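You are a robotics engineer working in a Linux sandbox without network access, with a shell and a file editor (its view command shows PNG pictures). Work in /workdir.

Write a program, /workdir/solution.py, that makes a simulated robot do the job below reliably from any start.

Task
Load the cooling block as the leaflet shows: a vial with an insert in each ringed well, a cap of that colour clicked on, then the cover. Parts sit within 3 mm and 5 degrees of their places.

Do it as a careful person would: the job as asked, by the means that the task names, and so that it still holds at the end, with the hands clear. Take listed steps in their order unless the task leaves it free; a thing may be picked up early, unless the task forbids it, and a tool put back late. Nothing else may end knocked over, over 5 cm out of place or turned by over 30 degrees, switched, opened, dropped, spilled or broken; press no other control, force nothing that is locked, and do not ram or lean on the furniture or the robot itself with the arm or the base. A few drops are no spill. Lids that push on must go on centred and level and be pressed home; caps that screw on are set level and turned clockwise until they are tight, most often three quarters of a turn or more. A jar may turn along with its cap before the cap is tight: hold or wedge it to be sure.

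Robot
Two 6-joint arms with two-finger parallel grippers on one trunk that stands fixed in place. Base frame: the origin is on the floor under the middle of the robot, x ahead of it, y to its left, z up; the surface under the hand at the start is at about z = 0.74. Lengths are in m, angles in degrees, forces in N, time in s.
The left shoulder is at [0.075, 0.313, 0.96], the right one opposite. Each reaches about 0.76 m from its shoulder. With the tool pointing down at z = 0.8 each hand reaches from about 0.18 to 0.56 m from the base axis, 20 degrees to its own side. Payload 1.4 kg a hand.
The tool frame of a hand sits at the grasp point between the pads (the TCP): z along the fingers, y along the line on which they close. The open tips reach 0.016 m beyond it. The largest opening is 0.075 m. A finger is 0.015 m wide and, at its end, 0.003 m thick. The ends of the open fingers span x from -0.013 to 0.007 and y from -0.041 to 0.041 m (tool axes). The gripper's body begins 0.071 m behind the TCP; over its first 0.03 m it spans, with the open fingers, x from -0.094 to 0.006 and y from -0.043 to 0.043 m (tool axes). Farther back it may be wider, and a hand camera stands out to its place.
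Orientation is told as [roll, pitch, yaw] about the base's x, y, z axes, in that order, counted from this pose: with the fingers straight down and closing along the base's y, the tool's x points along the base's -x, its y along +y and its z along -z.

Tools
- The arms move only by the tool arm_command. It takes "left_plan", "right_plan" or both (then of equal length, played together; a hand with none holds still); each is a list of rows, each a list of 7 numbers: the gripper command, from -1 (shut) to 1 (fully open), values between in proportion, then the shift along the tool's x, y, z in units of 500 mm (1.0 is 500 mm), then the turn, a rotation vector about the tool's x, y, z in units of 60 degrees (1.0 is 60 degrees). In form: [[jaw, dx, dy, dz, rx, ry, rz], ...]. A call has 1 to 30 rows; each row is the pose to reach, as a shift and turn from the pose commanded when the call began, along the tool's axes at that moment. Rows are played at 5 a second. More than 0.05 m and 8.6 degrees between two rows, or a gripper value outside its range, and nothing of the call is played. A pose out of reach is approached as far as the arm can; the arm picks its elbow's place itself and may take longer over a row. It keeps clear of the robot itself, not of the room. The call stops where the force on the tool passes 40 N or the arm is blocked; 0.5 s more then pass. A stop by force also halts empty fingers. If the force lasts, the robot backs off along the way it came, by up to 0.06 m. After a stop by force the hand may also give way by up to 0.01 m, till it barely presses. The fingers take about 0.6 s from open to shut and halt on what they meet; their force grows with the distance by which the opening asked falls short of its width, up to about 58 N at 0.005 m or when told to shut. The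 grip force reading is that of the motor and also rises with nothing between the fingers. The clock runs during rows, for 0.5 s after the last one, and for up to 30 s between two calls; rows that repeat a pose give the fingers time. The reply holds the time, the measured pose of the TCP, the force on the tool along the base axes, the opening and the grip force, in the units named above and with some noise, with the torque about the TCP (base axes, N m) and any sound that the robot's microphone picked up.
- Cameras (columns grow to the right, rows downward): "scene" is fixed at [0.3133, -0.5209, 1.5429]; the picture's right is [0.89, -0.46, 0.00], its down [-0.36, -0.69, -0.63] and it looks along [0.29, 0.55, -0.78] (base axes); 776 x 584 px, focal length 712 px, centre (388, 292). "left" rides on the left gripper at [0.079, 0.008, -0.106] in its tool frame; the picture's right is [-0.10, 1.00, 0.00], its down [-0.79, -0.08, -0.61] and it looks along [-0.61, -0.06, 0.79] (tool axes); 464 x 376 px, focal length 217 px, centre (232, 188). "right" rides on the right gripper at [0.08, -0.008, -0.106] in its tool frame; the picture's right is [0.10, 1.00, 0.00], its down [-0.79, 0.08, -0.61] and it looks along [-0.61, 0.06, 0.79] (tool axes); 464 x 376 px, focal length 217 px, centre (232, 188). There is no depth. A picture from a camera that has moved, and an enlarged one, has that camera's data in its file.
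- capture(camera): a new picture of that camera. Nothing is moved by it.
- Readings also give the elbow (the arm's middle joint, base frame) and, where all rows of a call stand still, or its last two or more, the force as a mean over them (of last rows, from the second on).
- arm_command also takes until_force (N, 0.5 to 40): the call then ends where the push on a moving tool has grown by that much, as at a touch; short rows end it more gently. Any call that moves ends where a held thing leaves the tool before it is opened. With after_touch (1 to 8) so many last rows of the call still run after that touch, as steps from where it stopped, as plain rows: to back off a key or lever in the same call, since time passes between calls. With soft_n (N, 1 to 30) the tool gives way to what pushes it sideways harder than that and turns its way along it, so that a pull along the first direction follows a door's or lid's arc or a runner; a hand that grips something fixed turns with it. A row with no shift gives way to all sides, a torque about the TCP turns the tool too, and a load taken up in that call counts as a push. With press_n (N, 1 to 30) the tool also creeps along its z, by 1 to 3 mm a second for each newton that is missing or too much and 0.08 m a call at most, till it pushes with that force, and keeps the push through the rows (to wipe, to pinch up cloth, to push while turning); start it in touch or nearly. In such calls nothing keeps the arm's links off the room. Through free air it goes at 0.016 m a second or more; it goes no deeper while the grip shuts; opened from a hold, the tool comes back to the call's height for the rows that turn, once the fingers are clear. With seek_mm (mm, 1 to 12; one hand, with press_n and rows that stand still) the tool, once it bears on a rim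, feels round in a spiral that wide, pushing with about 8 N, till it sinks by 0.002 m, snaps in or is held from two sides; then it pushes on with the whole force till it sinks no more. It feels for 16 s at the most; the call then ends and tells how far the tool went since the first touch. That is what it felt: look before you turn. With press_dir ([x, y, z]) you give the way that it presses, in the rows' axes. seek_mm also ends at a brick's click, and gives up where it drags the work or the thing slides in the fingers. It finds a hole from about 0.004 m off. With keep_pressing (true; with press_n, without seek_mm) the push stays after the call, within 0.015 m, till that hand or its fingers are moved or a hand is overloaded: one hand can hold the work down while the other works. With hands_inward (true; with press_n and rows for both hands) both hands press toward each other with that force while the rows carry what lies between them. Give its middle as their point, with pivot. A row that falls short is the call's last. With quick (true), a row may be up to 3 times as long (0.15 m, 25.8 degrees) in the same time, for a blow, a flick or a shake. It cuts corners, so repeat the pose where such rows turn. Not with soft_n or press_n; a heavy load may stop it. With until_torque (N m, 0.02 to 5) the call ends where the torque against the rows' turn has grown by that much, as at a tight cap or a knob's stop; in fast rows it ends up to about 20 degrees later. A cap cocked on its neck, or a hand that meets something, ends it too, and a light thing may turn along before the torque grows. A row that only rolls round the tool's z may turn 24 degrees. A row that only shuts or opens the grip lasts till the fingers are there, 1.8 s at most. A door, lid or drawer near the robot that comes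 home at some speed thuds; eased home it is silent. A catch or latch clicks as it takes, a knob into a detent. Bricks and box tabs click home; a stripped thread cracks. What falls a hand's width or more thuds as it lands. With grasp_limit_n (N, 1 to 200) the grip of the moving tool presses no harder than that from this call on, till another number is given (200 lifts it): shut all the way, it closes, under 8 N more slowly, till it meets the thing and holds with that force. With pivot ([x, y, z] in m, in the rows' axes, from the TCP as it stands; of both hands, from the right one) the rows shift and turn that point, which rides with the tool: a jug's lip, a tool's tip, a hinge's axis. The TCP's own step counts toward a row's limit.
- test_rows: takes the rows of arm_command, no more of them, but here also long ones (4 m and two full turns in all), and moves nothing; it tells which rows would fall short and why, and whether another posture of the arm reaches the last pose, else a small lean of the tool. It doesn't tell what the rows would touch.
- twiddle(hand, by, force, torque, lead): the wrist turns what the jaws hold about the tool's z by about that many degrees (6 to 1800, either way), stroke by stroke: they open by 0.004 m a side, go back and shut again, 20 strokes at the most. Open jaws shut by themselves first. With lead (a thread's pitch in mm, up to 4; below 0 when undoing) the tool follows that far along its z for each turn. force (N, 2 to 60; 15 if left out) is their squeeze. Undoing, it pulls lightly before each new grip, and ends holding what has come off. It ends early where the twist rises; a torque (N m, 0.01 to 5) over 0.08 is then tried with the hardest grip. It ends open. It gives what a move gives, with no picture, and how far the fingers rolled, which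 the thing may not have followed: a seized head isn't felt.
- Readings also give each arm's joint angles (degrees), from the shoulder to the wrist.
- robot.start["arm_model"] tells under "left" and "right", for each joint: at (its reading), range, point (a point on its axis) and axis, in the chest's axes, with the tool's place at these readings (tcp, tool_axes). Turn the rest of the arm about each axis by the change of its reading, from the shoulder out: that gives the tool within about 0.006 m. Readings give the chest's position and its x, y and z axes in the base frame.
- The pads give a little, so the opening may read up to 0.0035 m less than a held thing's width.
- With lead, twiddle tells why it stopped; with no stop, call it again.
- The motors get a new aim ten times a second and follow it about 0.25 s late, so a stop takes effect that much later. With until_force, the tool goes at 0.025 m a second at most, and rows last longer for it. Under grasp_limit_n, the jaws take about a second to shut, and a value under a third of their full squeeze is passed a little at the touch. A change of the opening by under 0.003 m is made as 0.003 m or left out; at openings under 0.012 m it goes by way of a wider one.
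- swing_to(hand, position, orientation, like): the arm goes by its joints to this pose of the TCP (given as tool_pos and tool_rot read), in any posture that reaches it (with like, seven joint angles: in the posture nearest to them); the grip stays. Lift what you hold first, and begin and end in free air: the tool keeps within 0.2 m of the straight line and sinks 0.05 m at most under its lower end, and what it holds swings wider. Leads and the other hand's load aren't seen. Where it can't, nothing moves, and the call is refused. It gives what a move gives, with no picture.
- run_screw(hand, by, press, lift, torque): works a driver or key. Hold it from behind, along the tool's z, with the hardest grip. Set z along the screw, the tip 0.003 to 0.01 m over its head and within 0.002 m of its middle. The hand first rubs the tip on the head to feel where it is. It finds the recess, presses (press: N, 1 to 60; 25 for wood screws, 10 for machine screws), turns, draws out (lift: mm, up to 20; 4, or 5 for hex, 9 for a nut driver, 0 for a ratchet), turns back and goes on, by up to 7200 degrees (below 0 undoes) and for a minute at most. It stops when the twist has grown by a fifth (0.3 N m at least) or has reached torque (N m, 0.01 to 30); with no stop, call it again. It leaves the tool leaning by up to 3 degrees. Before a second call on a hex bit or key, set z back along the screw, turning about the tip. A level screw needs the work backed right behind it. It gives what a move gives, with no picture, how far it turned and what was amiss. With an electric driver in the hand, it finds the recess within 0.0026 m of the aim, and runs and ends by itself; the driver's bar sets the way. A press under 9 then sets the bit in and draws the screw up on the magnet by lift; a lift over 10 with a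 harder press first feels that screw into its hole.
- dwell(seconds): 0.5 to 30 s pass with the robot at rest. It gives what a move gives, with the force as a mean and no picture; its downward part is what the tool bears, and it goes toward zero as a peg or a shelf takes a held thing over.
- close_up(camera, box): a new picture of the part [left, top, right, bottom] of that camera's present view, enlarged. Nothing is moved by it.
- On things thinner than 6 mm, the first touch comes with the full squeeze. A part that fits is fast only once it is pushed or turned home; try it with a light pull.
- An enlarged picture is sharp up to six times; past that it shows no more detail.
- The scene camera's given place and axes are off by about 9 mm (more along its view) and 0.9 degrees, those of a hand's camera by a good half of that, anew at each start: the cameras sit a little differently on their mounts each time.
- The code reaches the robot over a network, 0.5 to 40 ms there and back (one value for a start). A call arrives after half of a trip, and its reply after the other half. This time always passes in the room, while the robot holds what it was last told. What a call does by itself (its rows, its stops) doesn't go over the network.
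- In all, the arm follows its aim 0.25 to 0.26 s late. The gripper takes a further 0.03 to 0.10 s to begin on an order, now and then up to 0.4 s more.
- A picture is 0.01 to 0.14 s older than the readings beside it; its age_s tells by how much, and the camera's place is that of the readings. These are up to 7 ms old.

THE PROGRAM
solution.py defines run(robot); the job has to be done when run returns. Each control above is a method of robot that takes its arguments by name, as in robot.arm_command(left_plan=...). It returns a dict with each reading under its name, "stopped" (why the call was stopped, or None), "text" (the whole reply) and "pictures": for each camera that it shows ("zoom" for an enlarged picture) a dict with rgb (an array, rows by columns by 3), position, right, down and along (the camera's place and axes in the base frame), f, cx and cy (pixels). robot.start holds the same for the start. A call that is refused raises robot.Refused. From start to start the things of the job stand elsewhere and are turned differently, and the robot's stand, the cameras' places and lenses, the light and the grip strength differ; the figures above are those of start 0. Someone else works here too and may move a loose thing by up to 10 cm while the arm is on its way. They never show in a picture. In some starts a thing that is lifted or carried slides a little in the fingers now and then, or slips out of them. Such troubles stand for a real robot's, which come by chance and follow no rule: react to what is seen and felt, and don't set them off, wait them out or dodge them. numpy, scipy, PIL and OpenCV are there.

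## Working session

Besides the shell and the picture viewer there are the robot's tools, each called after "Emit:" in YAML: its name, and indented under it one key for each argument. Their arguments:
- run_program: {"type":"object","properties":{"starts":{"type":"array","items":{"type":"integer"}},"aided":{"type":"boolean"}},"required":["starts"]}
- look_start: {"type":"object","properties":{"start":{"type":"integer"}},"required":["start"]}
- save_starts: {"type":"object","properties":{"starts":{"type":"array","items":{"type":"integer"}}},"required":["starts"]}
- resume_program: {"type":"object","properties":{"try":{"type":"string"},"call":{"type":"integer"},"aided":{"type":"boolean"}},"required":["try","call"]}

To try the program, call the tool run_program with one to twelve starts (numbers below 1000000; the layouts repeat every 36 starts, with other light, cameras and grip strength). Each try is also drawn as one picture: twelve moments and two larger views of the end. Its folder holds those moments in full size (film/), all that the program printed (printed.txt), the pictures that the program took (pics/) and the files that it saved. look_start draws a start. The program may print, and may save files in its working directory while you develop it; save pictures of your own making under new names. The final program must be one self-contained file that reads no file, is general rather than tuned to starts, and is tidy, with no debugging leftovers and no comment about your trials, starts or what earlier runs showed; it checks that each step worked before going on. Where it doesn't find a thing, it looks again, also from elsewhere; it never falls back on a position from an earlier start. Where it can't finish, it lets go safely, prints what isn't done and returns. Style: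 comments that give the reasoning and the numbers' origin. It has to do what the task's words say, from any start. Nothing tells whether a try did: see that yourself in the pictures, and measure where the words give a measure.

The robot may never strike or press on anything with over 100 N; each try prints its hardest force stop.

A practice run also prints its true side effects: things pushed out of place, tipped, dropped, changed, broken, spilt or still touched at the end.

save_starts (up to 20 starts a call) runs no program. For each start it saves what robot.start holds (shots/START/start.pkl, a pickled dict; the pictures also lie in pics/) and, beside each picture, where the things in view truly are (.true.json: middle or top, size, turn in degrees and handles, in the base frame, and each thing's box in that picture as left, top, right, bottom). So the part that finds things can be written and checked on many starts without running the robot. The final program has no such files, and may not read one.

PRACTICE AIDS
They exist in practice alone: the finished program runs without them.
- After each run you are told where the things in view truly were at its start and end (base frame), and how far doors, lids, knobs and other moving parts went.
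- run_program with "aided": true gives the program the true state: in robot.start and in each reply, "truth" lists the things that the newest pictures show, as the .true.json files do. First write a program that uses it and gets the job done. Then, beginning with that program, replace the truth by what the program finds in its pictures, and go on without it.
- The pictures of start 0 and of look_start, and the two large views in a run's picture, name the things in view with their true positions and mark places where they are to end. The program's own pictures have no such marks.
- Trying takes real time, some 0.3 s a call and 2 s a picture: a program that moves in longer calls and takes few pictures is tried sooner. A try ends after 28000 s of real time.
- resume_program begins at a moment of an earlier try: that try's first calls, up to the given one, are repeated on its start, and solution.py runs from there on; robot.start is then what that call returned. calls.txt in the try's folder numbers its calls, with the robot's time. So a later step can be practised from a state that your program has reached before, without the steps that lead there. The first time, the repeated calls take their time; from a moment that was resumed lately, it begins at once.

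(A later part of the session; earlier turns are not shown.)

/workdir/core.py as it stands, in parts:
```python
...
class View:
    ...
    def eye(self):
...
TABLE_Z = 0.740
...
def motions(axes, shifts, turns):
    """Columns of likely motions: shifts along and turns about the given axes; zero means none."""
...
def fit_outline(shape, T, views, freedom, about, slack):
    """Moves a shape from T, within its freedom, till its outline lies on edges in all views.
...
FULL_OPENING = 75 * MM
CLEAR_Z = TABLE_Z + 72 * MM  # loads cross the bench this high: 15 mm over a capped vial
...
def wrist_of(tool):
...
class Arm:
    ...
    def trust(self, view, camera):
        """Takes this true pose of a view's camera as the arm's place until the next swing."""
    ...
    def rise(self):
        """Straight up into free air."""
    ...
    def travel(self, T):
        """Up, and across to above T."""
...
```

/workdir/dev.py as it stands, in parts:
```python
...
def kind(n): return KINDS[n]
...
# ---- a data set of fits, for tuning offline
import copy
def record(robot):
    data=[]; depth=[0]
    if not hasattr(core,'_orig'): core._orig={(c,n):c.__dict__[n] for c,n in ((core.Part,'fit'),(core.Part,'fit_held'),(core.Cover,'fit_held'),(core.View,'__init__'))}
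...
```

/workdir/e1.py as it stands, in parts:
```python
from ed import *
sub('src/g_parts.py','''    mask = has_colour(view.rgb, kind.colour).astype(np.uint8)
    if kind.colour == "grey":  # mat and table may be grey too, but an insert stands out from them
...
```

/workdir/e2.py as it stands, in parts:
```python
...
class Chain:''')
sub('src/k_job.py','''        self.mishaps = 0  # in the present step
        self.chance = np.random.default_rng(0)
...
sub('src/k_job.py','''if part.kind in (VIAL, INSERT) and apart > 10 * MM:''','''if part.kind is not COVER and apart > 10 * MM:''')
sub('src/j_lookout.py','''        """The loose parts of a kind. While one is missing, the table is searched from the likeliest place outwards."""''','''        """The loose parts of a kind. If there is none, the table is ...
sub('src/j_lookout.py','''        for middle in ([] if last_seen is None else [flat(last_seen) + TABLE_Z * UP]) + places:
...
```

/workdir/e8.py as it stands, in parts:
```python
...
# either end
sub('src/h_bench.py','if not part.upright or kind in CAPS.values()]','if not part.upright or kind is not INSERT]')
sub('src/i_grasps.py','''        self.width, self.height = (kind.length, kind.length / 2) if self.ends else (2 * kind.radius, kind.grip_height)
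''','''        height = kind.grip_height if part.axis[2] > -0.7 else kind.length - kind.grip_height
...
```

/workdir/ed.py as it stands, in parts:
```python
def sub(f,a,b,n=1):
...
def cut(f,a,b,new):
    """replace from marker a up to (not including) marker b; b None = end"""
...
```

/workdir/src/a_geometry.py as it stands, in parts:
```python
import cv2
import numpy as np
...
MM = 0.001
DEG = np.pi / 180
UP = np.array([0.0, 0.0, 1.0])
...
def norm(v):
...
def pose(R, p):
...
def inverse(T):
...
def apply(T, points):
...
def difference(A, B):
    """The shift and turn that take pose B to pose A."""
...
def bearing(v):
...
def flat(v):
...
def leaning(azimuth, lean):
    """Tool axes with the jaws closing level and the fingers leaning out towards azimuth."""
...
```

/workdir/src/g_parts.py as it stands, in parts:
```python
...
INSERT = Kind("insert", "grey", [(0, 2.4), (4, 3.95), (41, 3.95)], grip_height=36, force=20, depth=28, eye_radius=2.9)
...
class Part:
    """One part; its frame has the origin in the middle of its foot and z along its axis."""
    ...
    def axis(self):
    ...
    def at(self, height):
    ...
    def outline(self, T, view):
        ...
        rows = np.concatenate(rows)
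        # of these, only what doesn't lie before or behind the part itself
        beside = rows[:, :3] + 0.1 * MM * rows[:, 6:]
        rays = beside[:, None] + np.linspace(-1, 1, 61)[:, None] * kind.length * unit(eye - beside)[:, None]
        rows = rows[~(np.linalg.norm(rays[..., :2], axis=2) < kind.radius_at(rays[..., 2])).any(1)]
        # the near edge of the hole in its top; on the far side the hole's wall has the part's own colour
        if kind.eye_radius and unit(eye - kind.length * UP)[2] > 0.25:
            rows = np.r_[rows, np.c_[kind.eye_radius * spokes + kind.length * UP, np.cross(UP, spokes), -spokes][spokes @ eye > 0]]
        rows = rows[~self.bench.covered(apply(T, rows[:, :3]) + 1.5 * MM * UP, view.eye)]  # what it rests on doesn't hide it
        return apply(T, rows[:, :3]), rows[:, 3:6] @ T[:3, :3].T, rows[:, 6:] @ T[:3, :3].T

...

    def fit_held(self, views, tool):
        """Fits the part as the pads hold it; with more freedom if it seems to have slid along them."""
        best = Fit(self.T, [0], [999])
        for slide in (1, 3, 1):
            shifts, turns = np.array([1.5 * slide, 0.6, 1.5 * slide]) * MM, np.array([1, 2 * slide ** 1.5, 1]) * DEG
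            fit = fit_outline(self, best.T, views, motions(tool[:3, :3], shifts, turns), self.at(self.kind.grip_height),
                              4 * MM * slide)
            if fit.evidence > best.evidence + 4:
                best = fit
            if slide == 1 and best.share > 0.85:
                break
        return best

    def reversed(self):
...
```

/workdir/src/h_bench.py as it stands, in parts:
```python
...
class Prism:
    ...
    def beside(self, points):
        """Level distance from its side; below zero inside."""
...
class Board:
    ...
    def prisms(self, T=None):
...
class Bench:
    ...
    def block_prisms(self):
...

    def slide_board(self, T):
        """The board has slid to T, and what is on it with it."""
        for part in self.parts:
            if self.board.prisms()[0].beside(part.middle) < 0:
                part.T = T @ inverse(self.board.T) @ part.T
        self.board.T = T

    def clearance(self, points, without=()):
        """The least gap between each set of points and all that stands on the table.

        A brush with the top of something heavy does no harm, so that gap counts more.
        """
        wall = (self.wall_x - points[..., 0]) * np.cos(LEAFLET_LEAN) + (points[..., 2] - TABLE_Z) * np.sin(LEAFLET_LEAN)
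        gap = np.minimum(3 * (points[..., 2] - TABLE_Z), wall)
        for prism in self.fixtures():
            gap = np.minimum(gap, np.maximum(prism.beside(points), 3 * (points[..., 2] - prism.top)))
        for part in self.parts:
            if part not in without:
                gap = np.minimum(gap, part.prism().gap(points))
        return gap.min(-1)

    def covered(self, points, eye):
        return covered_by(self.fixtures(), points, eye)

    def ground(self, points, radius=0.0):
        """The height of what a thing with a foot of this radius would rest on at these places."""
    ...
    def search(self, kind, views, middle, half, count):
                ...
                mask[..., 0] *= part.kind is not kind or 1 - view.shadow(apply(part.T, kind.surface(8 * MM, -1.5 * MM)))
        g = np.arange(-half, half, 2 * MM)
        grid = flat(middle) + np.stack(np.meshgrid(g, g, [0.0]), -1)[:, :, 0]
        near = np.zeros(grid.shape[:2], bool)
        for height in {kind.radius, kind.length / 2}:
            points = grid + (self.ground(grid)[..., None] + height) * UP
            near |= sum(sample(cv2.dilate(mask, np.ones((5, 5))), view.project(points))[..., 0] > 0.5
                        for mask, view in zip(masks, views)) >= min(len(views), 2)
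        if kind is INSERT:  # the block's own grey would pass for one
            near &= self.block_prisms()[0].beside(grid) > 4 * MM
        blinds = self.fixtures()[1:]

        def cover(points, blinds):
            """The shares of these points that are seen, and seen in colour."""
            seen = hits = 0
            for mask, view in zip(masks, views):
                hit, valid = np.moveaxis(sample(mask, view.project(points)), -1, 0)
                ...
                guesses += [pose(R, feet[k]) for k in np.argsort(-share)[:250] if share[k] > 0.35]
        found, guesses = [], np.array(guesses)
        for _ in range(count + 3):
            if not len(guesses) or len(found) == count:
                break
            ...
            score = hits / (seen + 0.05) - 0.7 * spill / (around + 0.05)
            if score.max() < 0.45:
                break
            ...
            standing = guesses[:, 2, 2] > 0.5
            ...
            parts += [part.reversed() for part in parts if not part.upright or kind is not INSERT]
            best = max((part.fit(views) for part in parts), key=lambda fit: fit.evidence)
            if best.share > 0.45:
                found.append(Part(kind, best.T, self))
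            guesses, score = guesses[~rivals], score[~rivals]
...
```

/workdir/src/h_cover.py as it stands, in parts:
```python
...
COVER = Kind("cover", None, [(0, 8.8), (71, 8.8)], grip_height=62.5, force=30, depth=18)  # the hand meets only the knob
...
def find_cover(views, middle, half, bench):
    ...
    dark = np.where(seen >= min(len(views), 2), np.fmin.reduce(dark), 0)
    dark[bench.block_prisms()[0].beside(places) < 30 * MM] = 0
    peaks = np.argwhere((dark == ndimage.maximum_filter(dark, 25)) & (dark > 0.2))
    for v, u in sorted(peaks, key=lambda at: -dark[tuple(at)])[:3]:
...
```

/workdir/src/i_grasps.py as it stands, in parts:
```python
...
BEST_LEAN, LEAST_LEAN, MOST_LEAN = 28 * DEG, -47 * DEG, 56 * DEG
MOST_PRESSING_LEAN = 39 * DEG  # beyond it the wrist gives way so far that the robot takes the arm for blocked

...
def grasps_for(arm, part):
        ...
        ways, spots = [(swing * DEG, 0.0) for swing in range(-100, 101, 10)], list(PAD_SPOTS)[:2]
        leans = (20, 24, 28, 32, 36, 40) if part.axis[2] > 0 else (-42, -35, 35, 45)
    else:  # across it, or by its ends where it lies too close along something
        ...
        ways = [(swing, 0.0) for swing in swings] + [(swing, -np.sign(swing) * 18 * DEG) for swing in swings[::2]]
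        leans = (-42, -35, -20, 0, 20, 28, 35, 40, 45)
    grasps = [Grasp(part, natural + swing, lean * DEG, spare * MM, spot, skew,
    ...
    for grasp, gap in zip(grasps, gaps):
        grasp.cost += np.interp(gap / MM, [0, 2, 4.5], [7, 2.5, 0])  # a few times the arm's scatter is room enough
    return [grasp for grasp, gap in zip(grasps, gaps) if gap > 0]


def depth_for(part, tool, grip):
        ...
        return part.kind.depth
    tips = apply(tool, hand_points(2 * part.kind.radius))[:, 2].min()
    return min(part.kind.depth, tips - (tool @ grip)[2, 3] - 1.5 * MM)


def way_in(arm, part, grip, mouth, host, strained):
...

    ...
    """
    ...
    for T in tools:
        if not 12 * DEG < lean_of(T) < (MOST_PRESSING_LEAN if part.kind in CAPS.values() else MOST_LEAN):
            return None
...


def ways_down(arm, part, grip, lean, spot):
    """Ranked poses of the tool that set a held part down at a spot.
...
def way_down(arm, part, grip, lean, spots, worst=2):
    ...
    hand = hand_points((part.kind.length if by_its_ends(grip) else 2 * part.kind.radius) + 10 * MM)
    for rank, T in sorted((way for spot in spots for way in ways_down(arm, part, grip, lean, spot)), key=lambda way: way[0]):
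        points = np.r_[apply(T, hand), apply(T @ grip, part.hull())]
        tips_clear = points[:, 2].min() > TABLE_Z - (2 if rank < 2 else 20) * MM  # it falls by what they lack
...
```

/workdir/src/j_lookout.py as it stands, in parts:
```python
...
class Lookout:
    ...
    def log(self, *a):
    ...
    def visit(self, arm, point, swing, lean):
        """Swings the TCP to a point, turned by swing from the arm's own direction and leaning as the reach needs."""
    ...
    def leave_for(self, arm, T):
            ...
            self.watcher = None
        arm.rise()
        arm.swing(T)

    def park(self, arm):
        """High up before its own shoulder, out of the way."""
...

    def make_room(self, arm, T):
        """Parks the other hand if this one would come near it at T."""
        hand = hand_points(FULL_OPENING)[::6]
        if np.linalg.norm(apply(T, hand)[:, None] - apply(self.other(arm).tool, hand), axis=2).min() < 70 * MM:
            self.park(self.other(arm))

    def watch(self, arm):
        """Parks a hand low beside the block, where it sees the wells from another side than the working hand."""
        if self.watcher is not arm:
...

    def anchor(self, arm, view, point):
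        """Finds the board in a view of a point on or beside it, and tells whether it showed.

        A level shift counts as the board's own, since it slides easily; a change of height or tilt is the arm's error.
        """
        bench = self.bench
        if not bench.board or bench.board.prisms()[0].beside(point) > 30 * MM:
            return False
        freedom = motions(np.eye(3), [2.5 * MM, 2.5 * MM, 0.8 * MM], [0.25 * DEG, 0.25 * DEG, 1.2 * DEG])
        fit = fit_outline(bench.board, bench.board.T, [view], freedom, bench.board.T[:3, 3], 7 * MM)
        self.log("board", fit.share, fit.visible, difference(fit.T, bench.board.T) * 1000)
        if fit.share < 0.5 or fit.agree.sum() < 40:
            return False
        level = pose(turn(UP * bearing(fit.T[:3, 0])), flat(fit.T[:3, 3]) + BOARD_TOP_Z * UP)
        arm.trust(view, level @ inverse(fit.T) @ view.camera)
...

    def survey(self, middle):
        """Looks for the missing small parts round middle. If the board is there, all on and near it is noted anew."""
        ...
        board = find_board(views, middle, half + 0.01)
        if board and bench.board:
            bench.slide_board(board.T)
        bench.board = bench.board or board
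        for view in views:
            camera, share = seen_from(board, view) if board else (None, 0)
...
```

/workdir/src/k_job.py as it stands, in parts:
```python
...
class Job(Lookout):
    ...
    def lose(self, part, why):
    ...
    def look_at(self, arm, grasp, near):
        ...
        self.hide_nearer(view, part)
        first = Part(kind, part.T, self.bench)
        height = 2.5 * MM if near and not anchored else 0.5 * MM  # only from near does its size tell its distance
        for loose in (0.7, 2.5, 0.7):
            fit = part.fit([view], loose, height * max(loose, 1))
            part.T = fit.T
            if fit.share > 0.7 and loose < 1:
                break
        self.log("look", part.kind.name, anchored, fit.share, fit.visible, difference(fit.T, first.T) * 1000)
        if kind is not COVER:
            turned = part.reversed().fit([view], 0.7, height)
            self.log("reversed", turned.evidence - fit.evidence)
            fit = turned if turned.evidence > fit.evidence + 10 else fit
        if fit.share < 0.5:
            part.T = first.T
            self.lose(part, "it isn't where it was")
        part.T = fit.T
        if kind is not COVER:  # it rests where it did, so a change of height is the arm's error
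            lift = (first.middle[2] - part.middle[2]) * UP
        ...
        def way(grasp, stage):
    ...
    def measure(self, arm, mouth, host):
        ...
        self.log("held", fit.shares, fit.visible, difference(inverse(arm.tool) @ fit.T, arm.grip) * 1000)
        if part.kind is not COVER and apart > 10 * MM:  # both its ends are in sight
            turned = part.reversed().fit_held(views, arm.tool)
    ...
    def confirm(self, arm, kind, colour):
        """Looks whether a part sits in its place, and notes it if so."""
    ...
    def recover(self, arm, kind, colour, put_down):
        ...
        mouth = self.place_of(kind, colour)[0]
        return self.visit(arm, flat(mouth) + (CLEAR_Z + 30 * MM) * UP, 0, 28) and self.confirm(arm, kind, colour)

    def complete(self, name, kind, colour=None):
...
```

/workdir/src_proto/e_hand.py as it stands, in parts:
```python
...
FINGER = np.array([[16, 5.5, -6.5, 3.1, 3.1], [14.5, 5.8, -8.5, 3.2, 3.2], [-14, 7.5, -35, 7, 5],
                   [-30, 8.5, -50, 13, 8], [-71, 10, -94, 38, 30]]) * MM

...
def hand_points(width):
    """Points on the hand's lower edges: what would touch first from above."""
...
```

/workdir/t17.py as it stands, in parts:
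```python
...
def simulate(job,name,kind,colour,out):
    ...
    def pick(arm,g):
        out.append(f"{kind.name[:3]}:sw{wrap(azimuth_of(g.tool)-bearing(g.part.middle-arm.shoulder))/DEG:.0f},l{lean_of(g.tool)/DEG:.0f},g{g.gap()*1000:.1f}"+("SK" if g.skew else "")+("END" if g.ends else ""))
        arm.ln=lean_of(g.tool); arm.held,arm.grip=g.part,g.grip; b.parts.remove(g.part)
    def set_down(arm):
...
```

View /workdir/v/m.png

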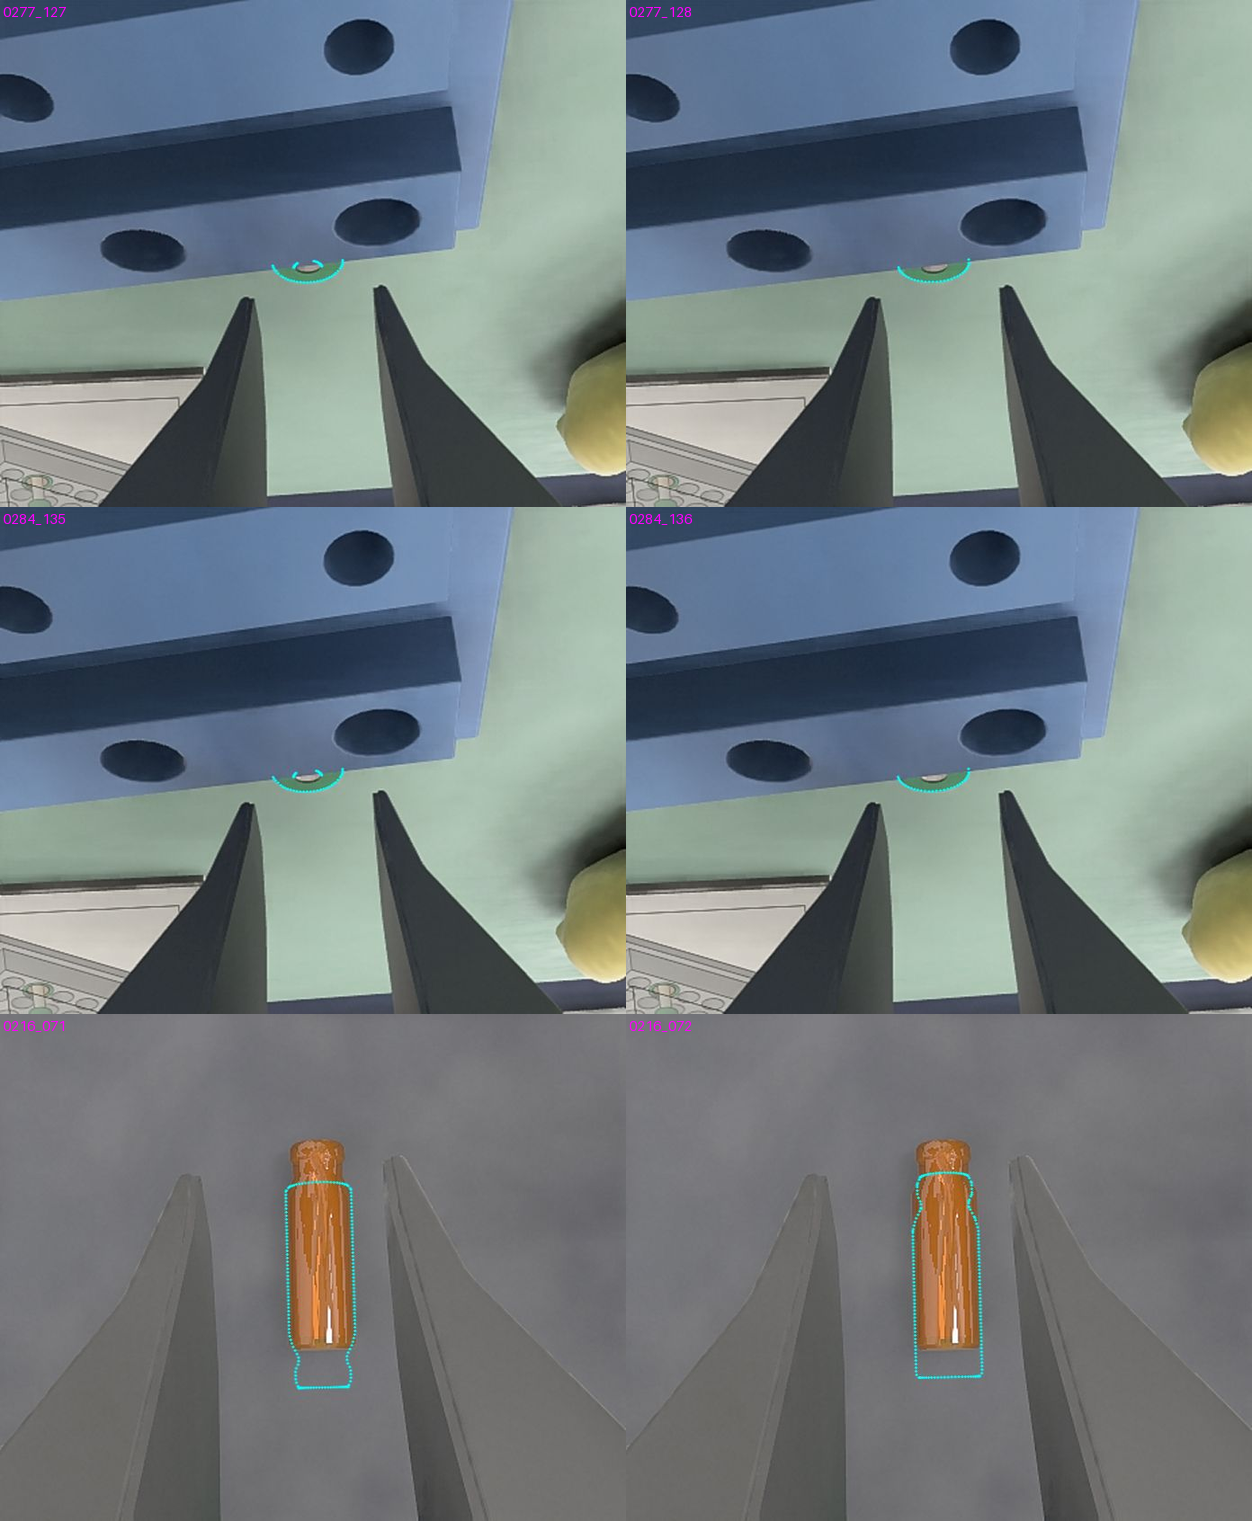

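```bash
cd /workdir && cat > e3.py <<'E'
from ed import *
# heel
sub('src/e_hand.py','''                   [-30, 8.5, -50, 13, 8], [-71, 10, -94, 38, 30]]) * MM''','''                   [-30, 8.5, -62, 13, 8], [-49, 9.2, -94, 25, 14], [-71, 10, -94, 38, 30]]) * MM''')
# outline: only the foot is spared
sub('src/g_parts.py','''        rows = rows[~self.bench.covered(apply(T, rows[:, :3]) + 1.5 * MM * UP, view.eye)]  # what it rests on doesn't hide it
''','''        points = apply(T, rows[:, :3])
        points[:, 2] = np.maximum(points[:, 2], points[:, 2].min(initial=np.inf) + 1.5 * MM)  # what it rests on doesn't hide it
        rows = rows[~self.bench.covered(points, view.eye)]
''')
# search
sub('src/h_bench.py','''        if kind is INSERT:  # the block's own grey''','''        near &= self.before_leaflet(grid)
        if kind is INSERT:  # the block's own grey''')
sub('src/h_bench.py','''    def covered(self, points, eye):''','''    def before_leaflet(self, points):
        """The leaflet's drawings would pass for the things themselves."""
        return points[..., 0] < self.wall_x + 15 * MM

    def covered(self, points, eye):''')
sub('src/h_bench.py','''            best = max((part.fit(views) for part in parts), key=lambda fit: fit.evidence)
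            if best.share > 0.45:
''','''            # Each view is fitted on its own for that, since the cameras' places may disagree by millimetres.
            fits = [[part.fit([view], 1.5) for view in views] for part in parts]
            k = np.argmax([sum(fit.evidence for fit in row) for row in fits])
            best = parts[k].fit(views)
            if sum(fit.agree.sum() for fit in fits[k]) > 0.6 * max(sum(fit.visible.sum() for fit in fits[k]), 40):
''')
sub('src/h_bench.py','if score.max() < 0.45:','if score.max() < 0.38:')
cut('src/h_bench.py','    def slide_board','    def clearance','')
sub('src/h_cover.py','''    dark[bench.block_prisms()[0].beside(places) < 30 * MM] = 0
''','''    dark *= (bench.block_prisms()[0].beside(places) > 30 * MM) & bench.before_leaflet(places)
''')
# grasps
sub('src/i_grasps.py','''MOST_PRESSING_LEAN = 39 * DEG  # beyond it the wrist gives way so far that the robot takes the arm for blocked''',
'''# To press with 16 N at 35 degrees of lean, the aim must lead by 20 degrees; there the robot takes the arm for blocked.
PRESSING_LEANS = {False: 34 * DEG, True: 39 * DEG}''')
sub('src/i_grasps.py','(MOST_PRESSING_LEAN if','(PRESSING_LEANS[strained] if')
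sub('src/i_grasps.py','''        leans = (20, 24, 28, 32, 36, 40) if part.axis[2] > 0 else (-42, -35, 35, 45)''',
'''        leans = (10, 20, 24, 28, 32, 36, 40, 44, 48) if part.axis[2] > 0 else (-35, 35, 45)''')
sub('src/i_grasps.py','leans = (-42, -35, -20, 0, 20, 28, 35, 40, 45)','leans = (-35, -20, 0, 20, 28, 35, 40, 45)')
sub('src/i_grasps.py','''    tips = apply(tool, hand_points(2 * part.kind.radius))[:, 2].min()
''','''    hand = hand_points(2 * part.kind.radius)
    tips = apply(tool, hand[hand[:, 2] > 0])[:, 2].min()
''')
sub('src/i_grasps.py','''    for rank, T in sorted((way for spot in spots for way in ways_down(arm, part, grip, lean, spot)), key=lambda way: way[0]):
''','''    ways = [way for spot in spots for way in ways_down(arm, part, grip, lean, spot)]
    # Among equals, those come last that bring the wrist over towards the other arm.
    for rank, T in sorted(ways, key=lambda way: (way[0], (wrist_of(way[1]) - way[1][:3, 3])[1] / arm.shoulder[1] < -0.2)):
''')
sub('src/i_grasps.py','''np.interp(gap / MM, [0, 2, 4.5], [7, 2.5, 0])''','''np.interp(gap / MM, [-1, 0, 2, 4.5], [30, 7, 2.5, 0])''')
sub('src/i_grasps.py','if gap > 0]','if gap > -1 * MM]')
# lookout
cut('src/j_lookout.py','    def make_room','    def watch','''    def make_room(self, arm, T):
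        """Parks the other arm if this one would come near it at T; the wrists' motors stand far out."""
        other, hand = self.other(arm).tool, hand_points(FULL_OPENING)[::6]
        hands = np.linalg.norm(apply(T, hand)[:, None] - apply(other, hand), axis=2).min()
        if hands < 0.08 or norm(wrist_of(T) - wrist_of(other)) < 0.29:
            self.park(self.other(arm))

''')
cut('src/j_lookout.py','    def anchor','    def survey(','''    def anchor(self, arm, view, point):
        """Places a view of a point on or beside the board by the board's outline; tells whether that showed."""
        board = self.bench.board
        if not board or board.prisms()[0].beside(point) > 30 * MM:
            return False
        freedom = motions(np.eye(3), [3 * MM, 3 * MM, 1.5 * MM], [0.3 * DEG, 0.3 * DEG, 1.2 * DEG])
        fit = fit_outline(board, board.T, [view], freedom, board.T[:3, 3], 9 * MM)
        self.log("board", fit.share, fit.visible, difference(fit.T, board.T) * 1000)
        if fit.share < 0.5 or fit.agree.sum() < 40:
            return False
        arm.trust(view, board.T @ inverse(fit.T) @ view.camera)
        return True

''')
sub('src/j_lookout.py','''        if board and bench.board:
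            bench.slide_board(board.T)
        bench.board = bench.board or board
''','''        if board:
            self.forget_board()
            bench.board = board
''')
sub('src/j_lookout.py','''    def survey(self''','''    def forget_board(self):
        """Strikes out the board and all that was noted on it."""
        bench = self.bench
        if bench.board:
            plate, bench.board = bench.board.prisms()[0], None
            bench.parts = [part for part in bench.parts if part.kind is COVER or plate.beside(part.middle) > 0]

    def survey(self''')
# job
cut('src/k_job.py','        first = Part(kind, part.T, self.bench)','        if kind is not COVER:  # it rests where','''        first = Part(kind, part.T, self.bench)
        height = 2.5 * MM if near and not anchored else 0.5 * MM  # only from near does its size tell its distance
        fit = part.refit(view, height)
        self.log("look", part.kind.name, anchored, fit.share, fit.visible, difference(fit.T, first.T) * 1000)
        if kind is not COVER and not near:  # from near, the fingers or a rail may hide what tells its ends apart
            turned = first.reversed().refit(view, height)
            self.log("reversed", turned.evidence - fit.evidence)
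            fit = turned if turned.evidence > fit.evidence + 10 else fit
        if fit.share < 0.55:
            if kind is not COVER and not anchored and self.bench.ground(first.middle) > TABLE_Z:
                self.forget_board()
            self.lose(part, "it isn't where it was")
        part.T = fit.T
''')
sub('src/g_parts.py','''    def fit_held(self, views, tool):''','''    def refit(self, view, height):
        """Fits the part to one view; with more freedom if it doesn't show quite where it was."""
        moved = copy.copy(self)
        for loose in (0.7, 2.5, 0.7):
            fit = moved.fit([view], loose, height * max(loose, 1))
            moved.T = fit.T
            if fit.share > 0.75 and loose < 1:
                break
        return fit

    def fit_held(self, views, tool):''')
sub('src/a_geometry.py','import cv2','import copy\n\nimport cv2')
sub('src/k_job.py','if part.kind is not COVER and apart > 10 * MM:','if part.kind is not COVER and part.at(0)[2] > mouth[2] + 10 * MM:')
sub('src/k_job.py','''        arm.rise()
        self.watch(self.other(arm))''','''        arm.rise()
        self.watch(self.other(arm))''')
sub('src/k_job.py','''        return self.visit(arm, flat(mouth) + (CLEAR_Z + 30 * MM) * UP, 0, 28) and self.confirm(arm, kind, colour)
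''','''        arm.travel(pose(leaning(bearing(mouth - arm.shoulder), 35 * DEG), mouth))
        return self.confirm(arm, kind, colour)
''')
E
python e3.py && ./build.sh && sed -i 's/b.parts.remove(g.part)$/b.parts.remove(g.part); return True/' t17.py && (SGN=90 python t17.py > v/p1.txt 2>&1 & SGN=-90 python t17.py 1 4 5 10 19 32 35 > v/p2.txt 2>&1; wait); grep -E 'down|FAIL|l-|g[-01]\.|rror' v/p1.txt | sed -E 's/(ins|via|red|yel|gre):sw-?[0-9]+,l(28|32),g([3-9]|[0-9][0-9]+)\.[0-9]>-?[0-9]+,[0-9]+,b[0-9]+ //g' | cut -c1-330; echo;  sed -E 's/(ins|via|red|yel|gre):sw-?[0-9]+,l(28|32),g([3-9]|[0-9][0-9]+)\.[0-9]>-?[0-9]+,[0-9]+,b[0-9]+ //g' v/p2.txt | cut -c1-330; nproc
```

```text
1 6 via:sw-77,l40,g5.6 ->down(sw83,l-47,az1.00) yel:sw0,l24,g4.3>5,24,b54 gre:sw0,l24,g4.3>5,24,b58 red:sw0,l24,g4.3>5,24,b76 cov:sw-20,l28,g96.3>31,28,b60
4 9 via:sw-71,l28,g7.8 ->down(sw-85,l28,az-0.00) via:sw-85,l-35,g12.8>5,55,b108 yel:sw0,l24,g4.3>5,24,b37 gre:sw0,l24,g4.3>5,24,b40 red:sw0,l24,g4.3>5,24,b66 cov:sw-50,l28,g49.9>33,28,b70
5 6 via:sw98,l-35,g12.8>5,55,b116 yel:sw0,l24,g4.3>5,24,b54 gre:sw0,l24,g4.3>5,24,b58 red:sw0,l24,g4.3>5,24,b76 cov:sw40,l28,g103.0>-12,28,b64
10 10 via:sw-59,l40,g2.3 ->down(sw83,l-47,az1.00) ins:sw0,l36,g27.4>5,36,b43 red:sw20,l24,g4.3>5,24,b47 cov:sw-30,l28,g96.4>31,28,b52
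13 8 gre:sw20,l32,g1.7>5,32,b38 red:sw20,l24,g4.2>5,24,b51 cov:sw0,l28,g105.0>4,28,b82
19 11 via:sw-53,l28,g6.8SK ->down(sw-87,l28,az0.00) via:sw95,l-35,g12.8>5,55,b97 ins:sw0,l36,g21.9>5,36,b42 red:sw0,l24,g4.3>5,24,b47 cov:sw20,l28,g104.1>-12,28,b57
32 8 via:sw-57,l28,g6.8 ->down(sw-87,l28,az0.00) via:sw95,l-35,g5.4>5,55,b116 yel:sw0,l24,g4.3>5,24,b54 gre:sw0,l24,g4.3>5,24,b58 red:sw0,l24,g4.3>5,24,b76 cov:sw0,l28,g93.2>-12,28,b64
35 7 yel:sw100,l28,g3.9 ->down(sw59,l-38,az0.91) yel:sw0,l24,g4.3>5,24,b54 gre:sw0,l24,g4.3>5,24,b57 red:sw0,l24,g4.3>5,24,b76 cov:sw10,l28,g108.6>-13,28,b64

1 9 via:sw-77,l28,g7.8 ->down(sw-85,l28,az-0.00) via:sw-85,l-35,g12.8>5,55,b116 yel:sw0,l24,g4.3>5,24,b54 gre:sw0,l24,g4.3>5,24,b58 red:sw0,l24,g4.3>5,24,b76 cov:sw-20,l28,g96.3>31,28,b60
4 6 via:sw-71,l40,g5.9 ->down(sw83,l-47,az1.00) yel:sw0,l24,g4.3>5,24,b37 gre:sw0,l24,g4.3>5,24,b40 red:sw0,l24,g4.3>5,24,b66 cov:sw-50,l28,g49.9>33,28,b70
5 9 via:sw-82,l28,g7.8 ->down(sw-85,l28,az0.00) via:sw-85,l-35,g12.8>5,55,b116 yel:sw0,l24,g4.3>5,24,b54 gre:sw0,l24,g4.3>5,24,b58 red:sw0,l24,g4.3>5,24,b76 cov:sw40,l28,g103.0>-12,28,b64
10 12 via:sw-59,l28,g6.8 ->down(sw-85,l28,az0.00) via:sw-85,l-35,g12.8>5,55,b97 ins:sw0,l36,g27.4>5,36,b43 red:sw20,l24,g4.3>5,24,b47 cov:sw-30,l28,g96.4>31,28,b52
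19 11 via:sw-53,l28,g6.8SK ->down(sw-85,l28,az0.00) via:sw-85,l-35,g12.8>5,55,b97 ins:sw0,l36,g21.9>5,36,b42 red:sw0,l24,g4.3>5,24,b47 cov:sw20,l28,g104.1>-12,28,b57
32 8 via:sw-57,l28,g6.8 ->down(sw-85,l28,az-0.00) via:sw-85,l-35,g12.8>5,55,b116 yel:sw0,l24,g4.3>5,24,b54 gre:sw0,l24,g4.3>5,24,b58 red:sw0,l24,g4.3>5,24,b76 cov:sw0,l28,g93.2>-12,28,b64
35 7 yel:sw-80,l35,g4.9 ->down(sw29,l-31,az0.91) yel:sw0,l24,g4.3>5,24,b54 gre:sw0,l24,g4.3>5,24,b57 red:sw0,l24,g4.3>5,24,b76 cov:sw10,l28,g108.6>-13,28,b64
2
```

```bash
cd /workdir && ls && wc -l src/*.py core.py && cat solution.py
```

```text
__pycache__
an1.py
an10.py
an2.py
an3.py
an4.py
an5.py
an6.py
an7.py
an8.py
an9.py
build.sh
core.py
dev.py
e1.py
e2.py
e3.py
e4.py
e5.py
e6.py
e7.py
e8.py
ed.py
exp1.py
exp2.py
exp3.py
exp4.py
exp5.py
exp6.py
fingers.pkl
harness.py
kin.py
lg.py
listing.py
load2.py
load6.py
mkset.py
mont.py
pics
pnp8.pkl
rp.py
runs
sf.py
shots
solution.py
solution_dev.py
src
src_proto
start0
t1.py
t10.py
t11.py
t12.py
t13.py
t14.py
t15.py
t16.py
t17.py
t18.py
t19.py
t2.py
t20.py
t21.py
t22.py
t23.py
t24.py
t25.py
t26.py
t27.py
t28.py
t29.py
t3.py
t30.py
t31.py
t4.py
t5.py
t6.py
t7.py
t8.py
t9.py
v
viz.py
   126 src/a_geometry.py
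   127 src/b_view.py
   129 src/c_block.py
    97 src/d_outline.py
    61 src/e_hand.py
   305 src/f_arm.py
   187 src/g_parts.py
   223 src/h_bench.py
    91 src/h_cover.py
   156 src/i_grasps.py
   276 src/j_lookout.py
   375 src/k_job.py
  2153 core.py
  4306 total
import sys; sys.path.insert(0,'/workdir')
from dev import run
```

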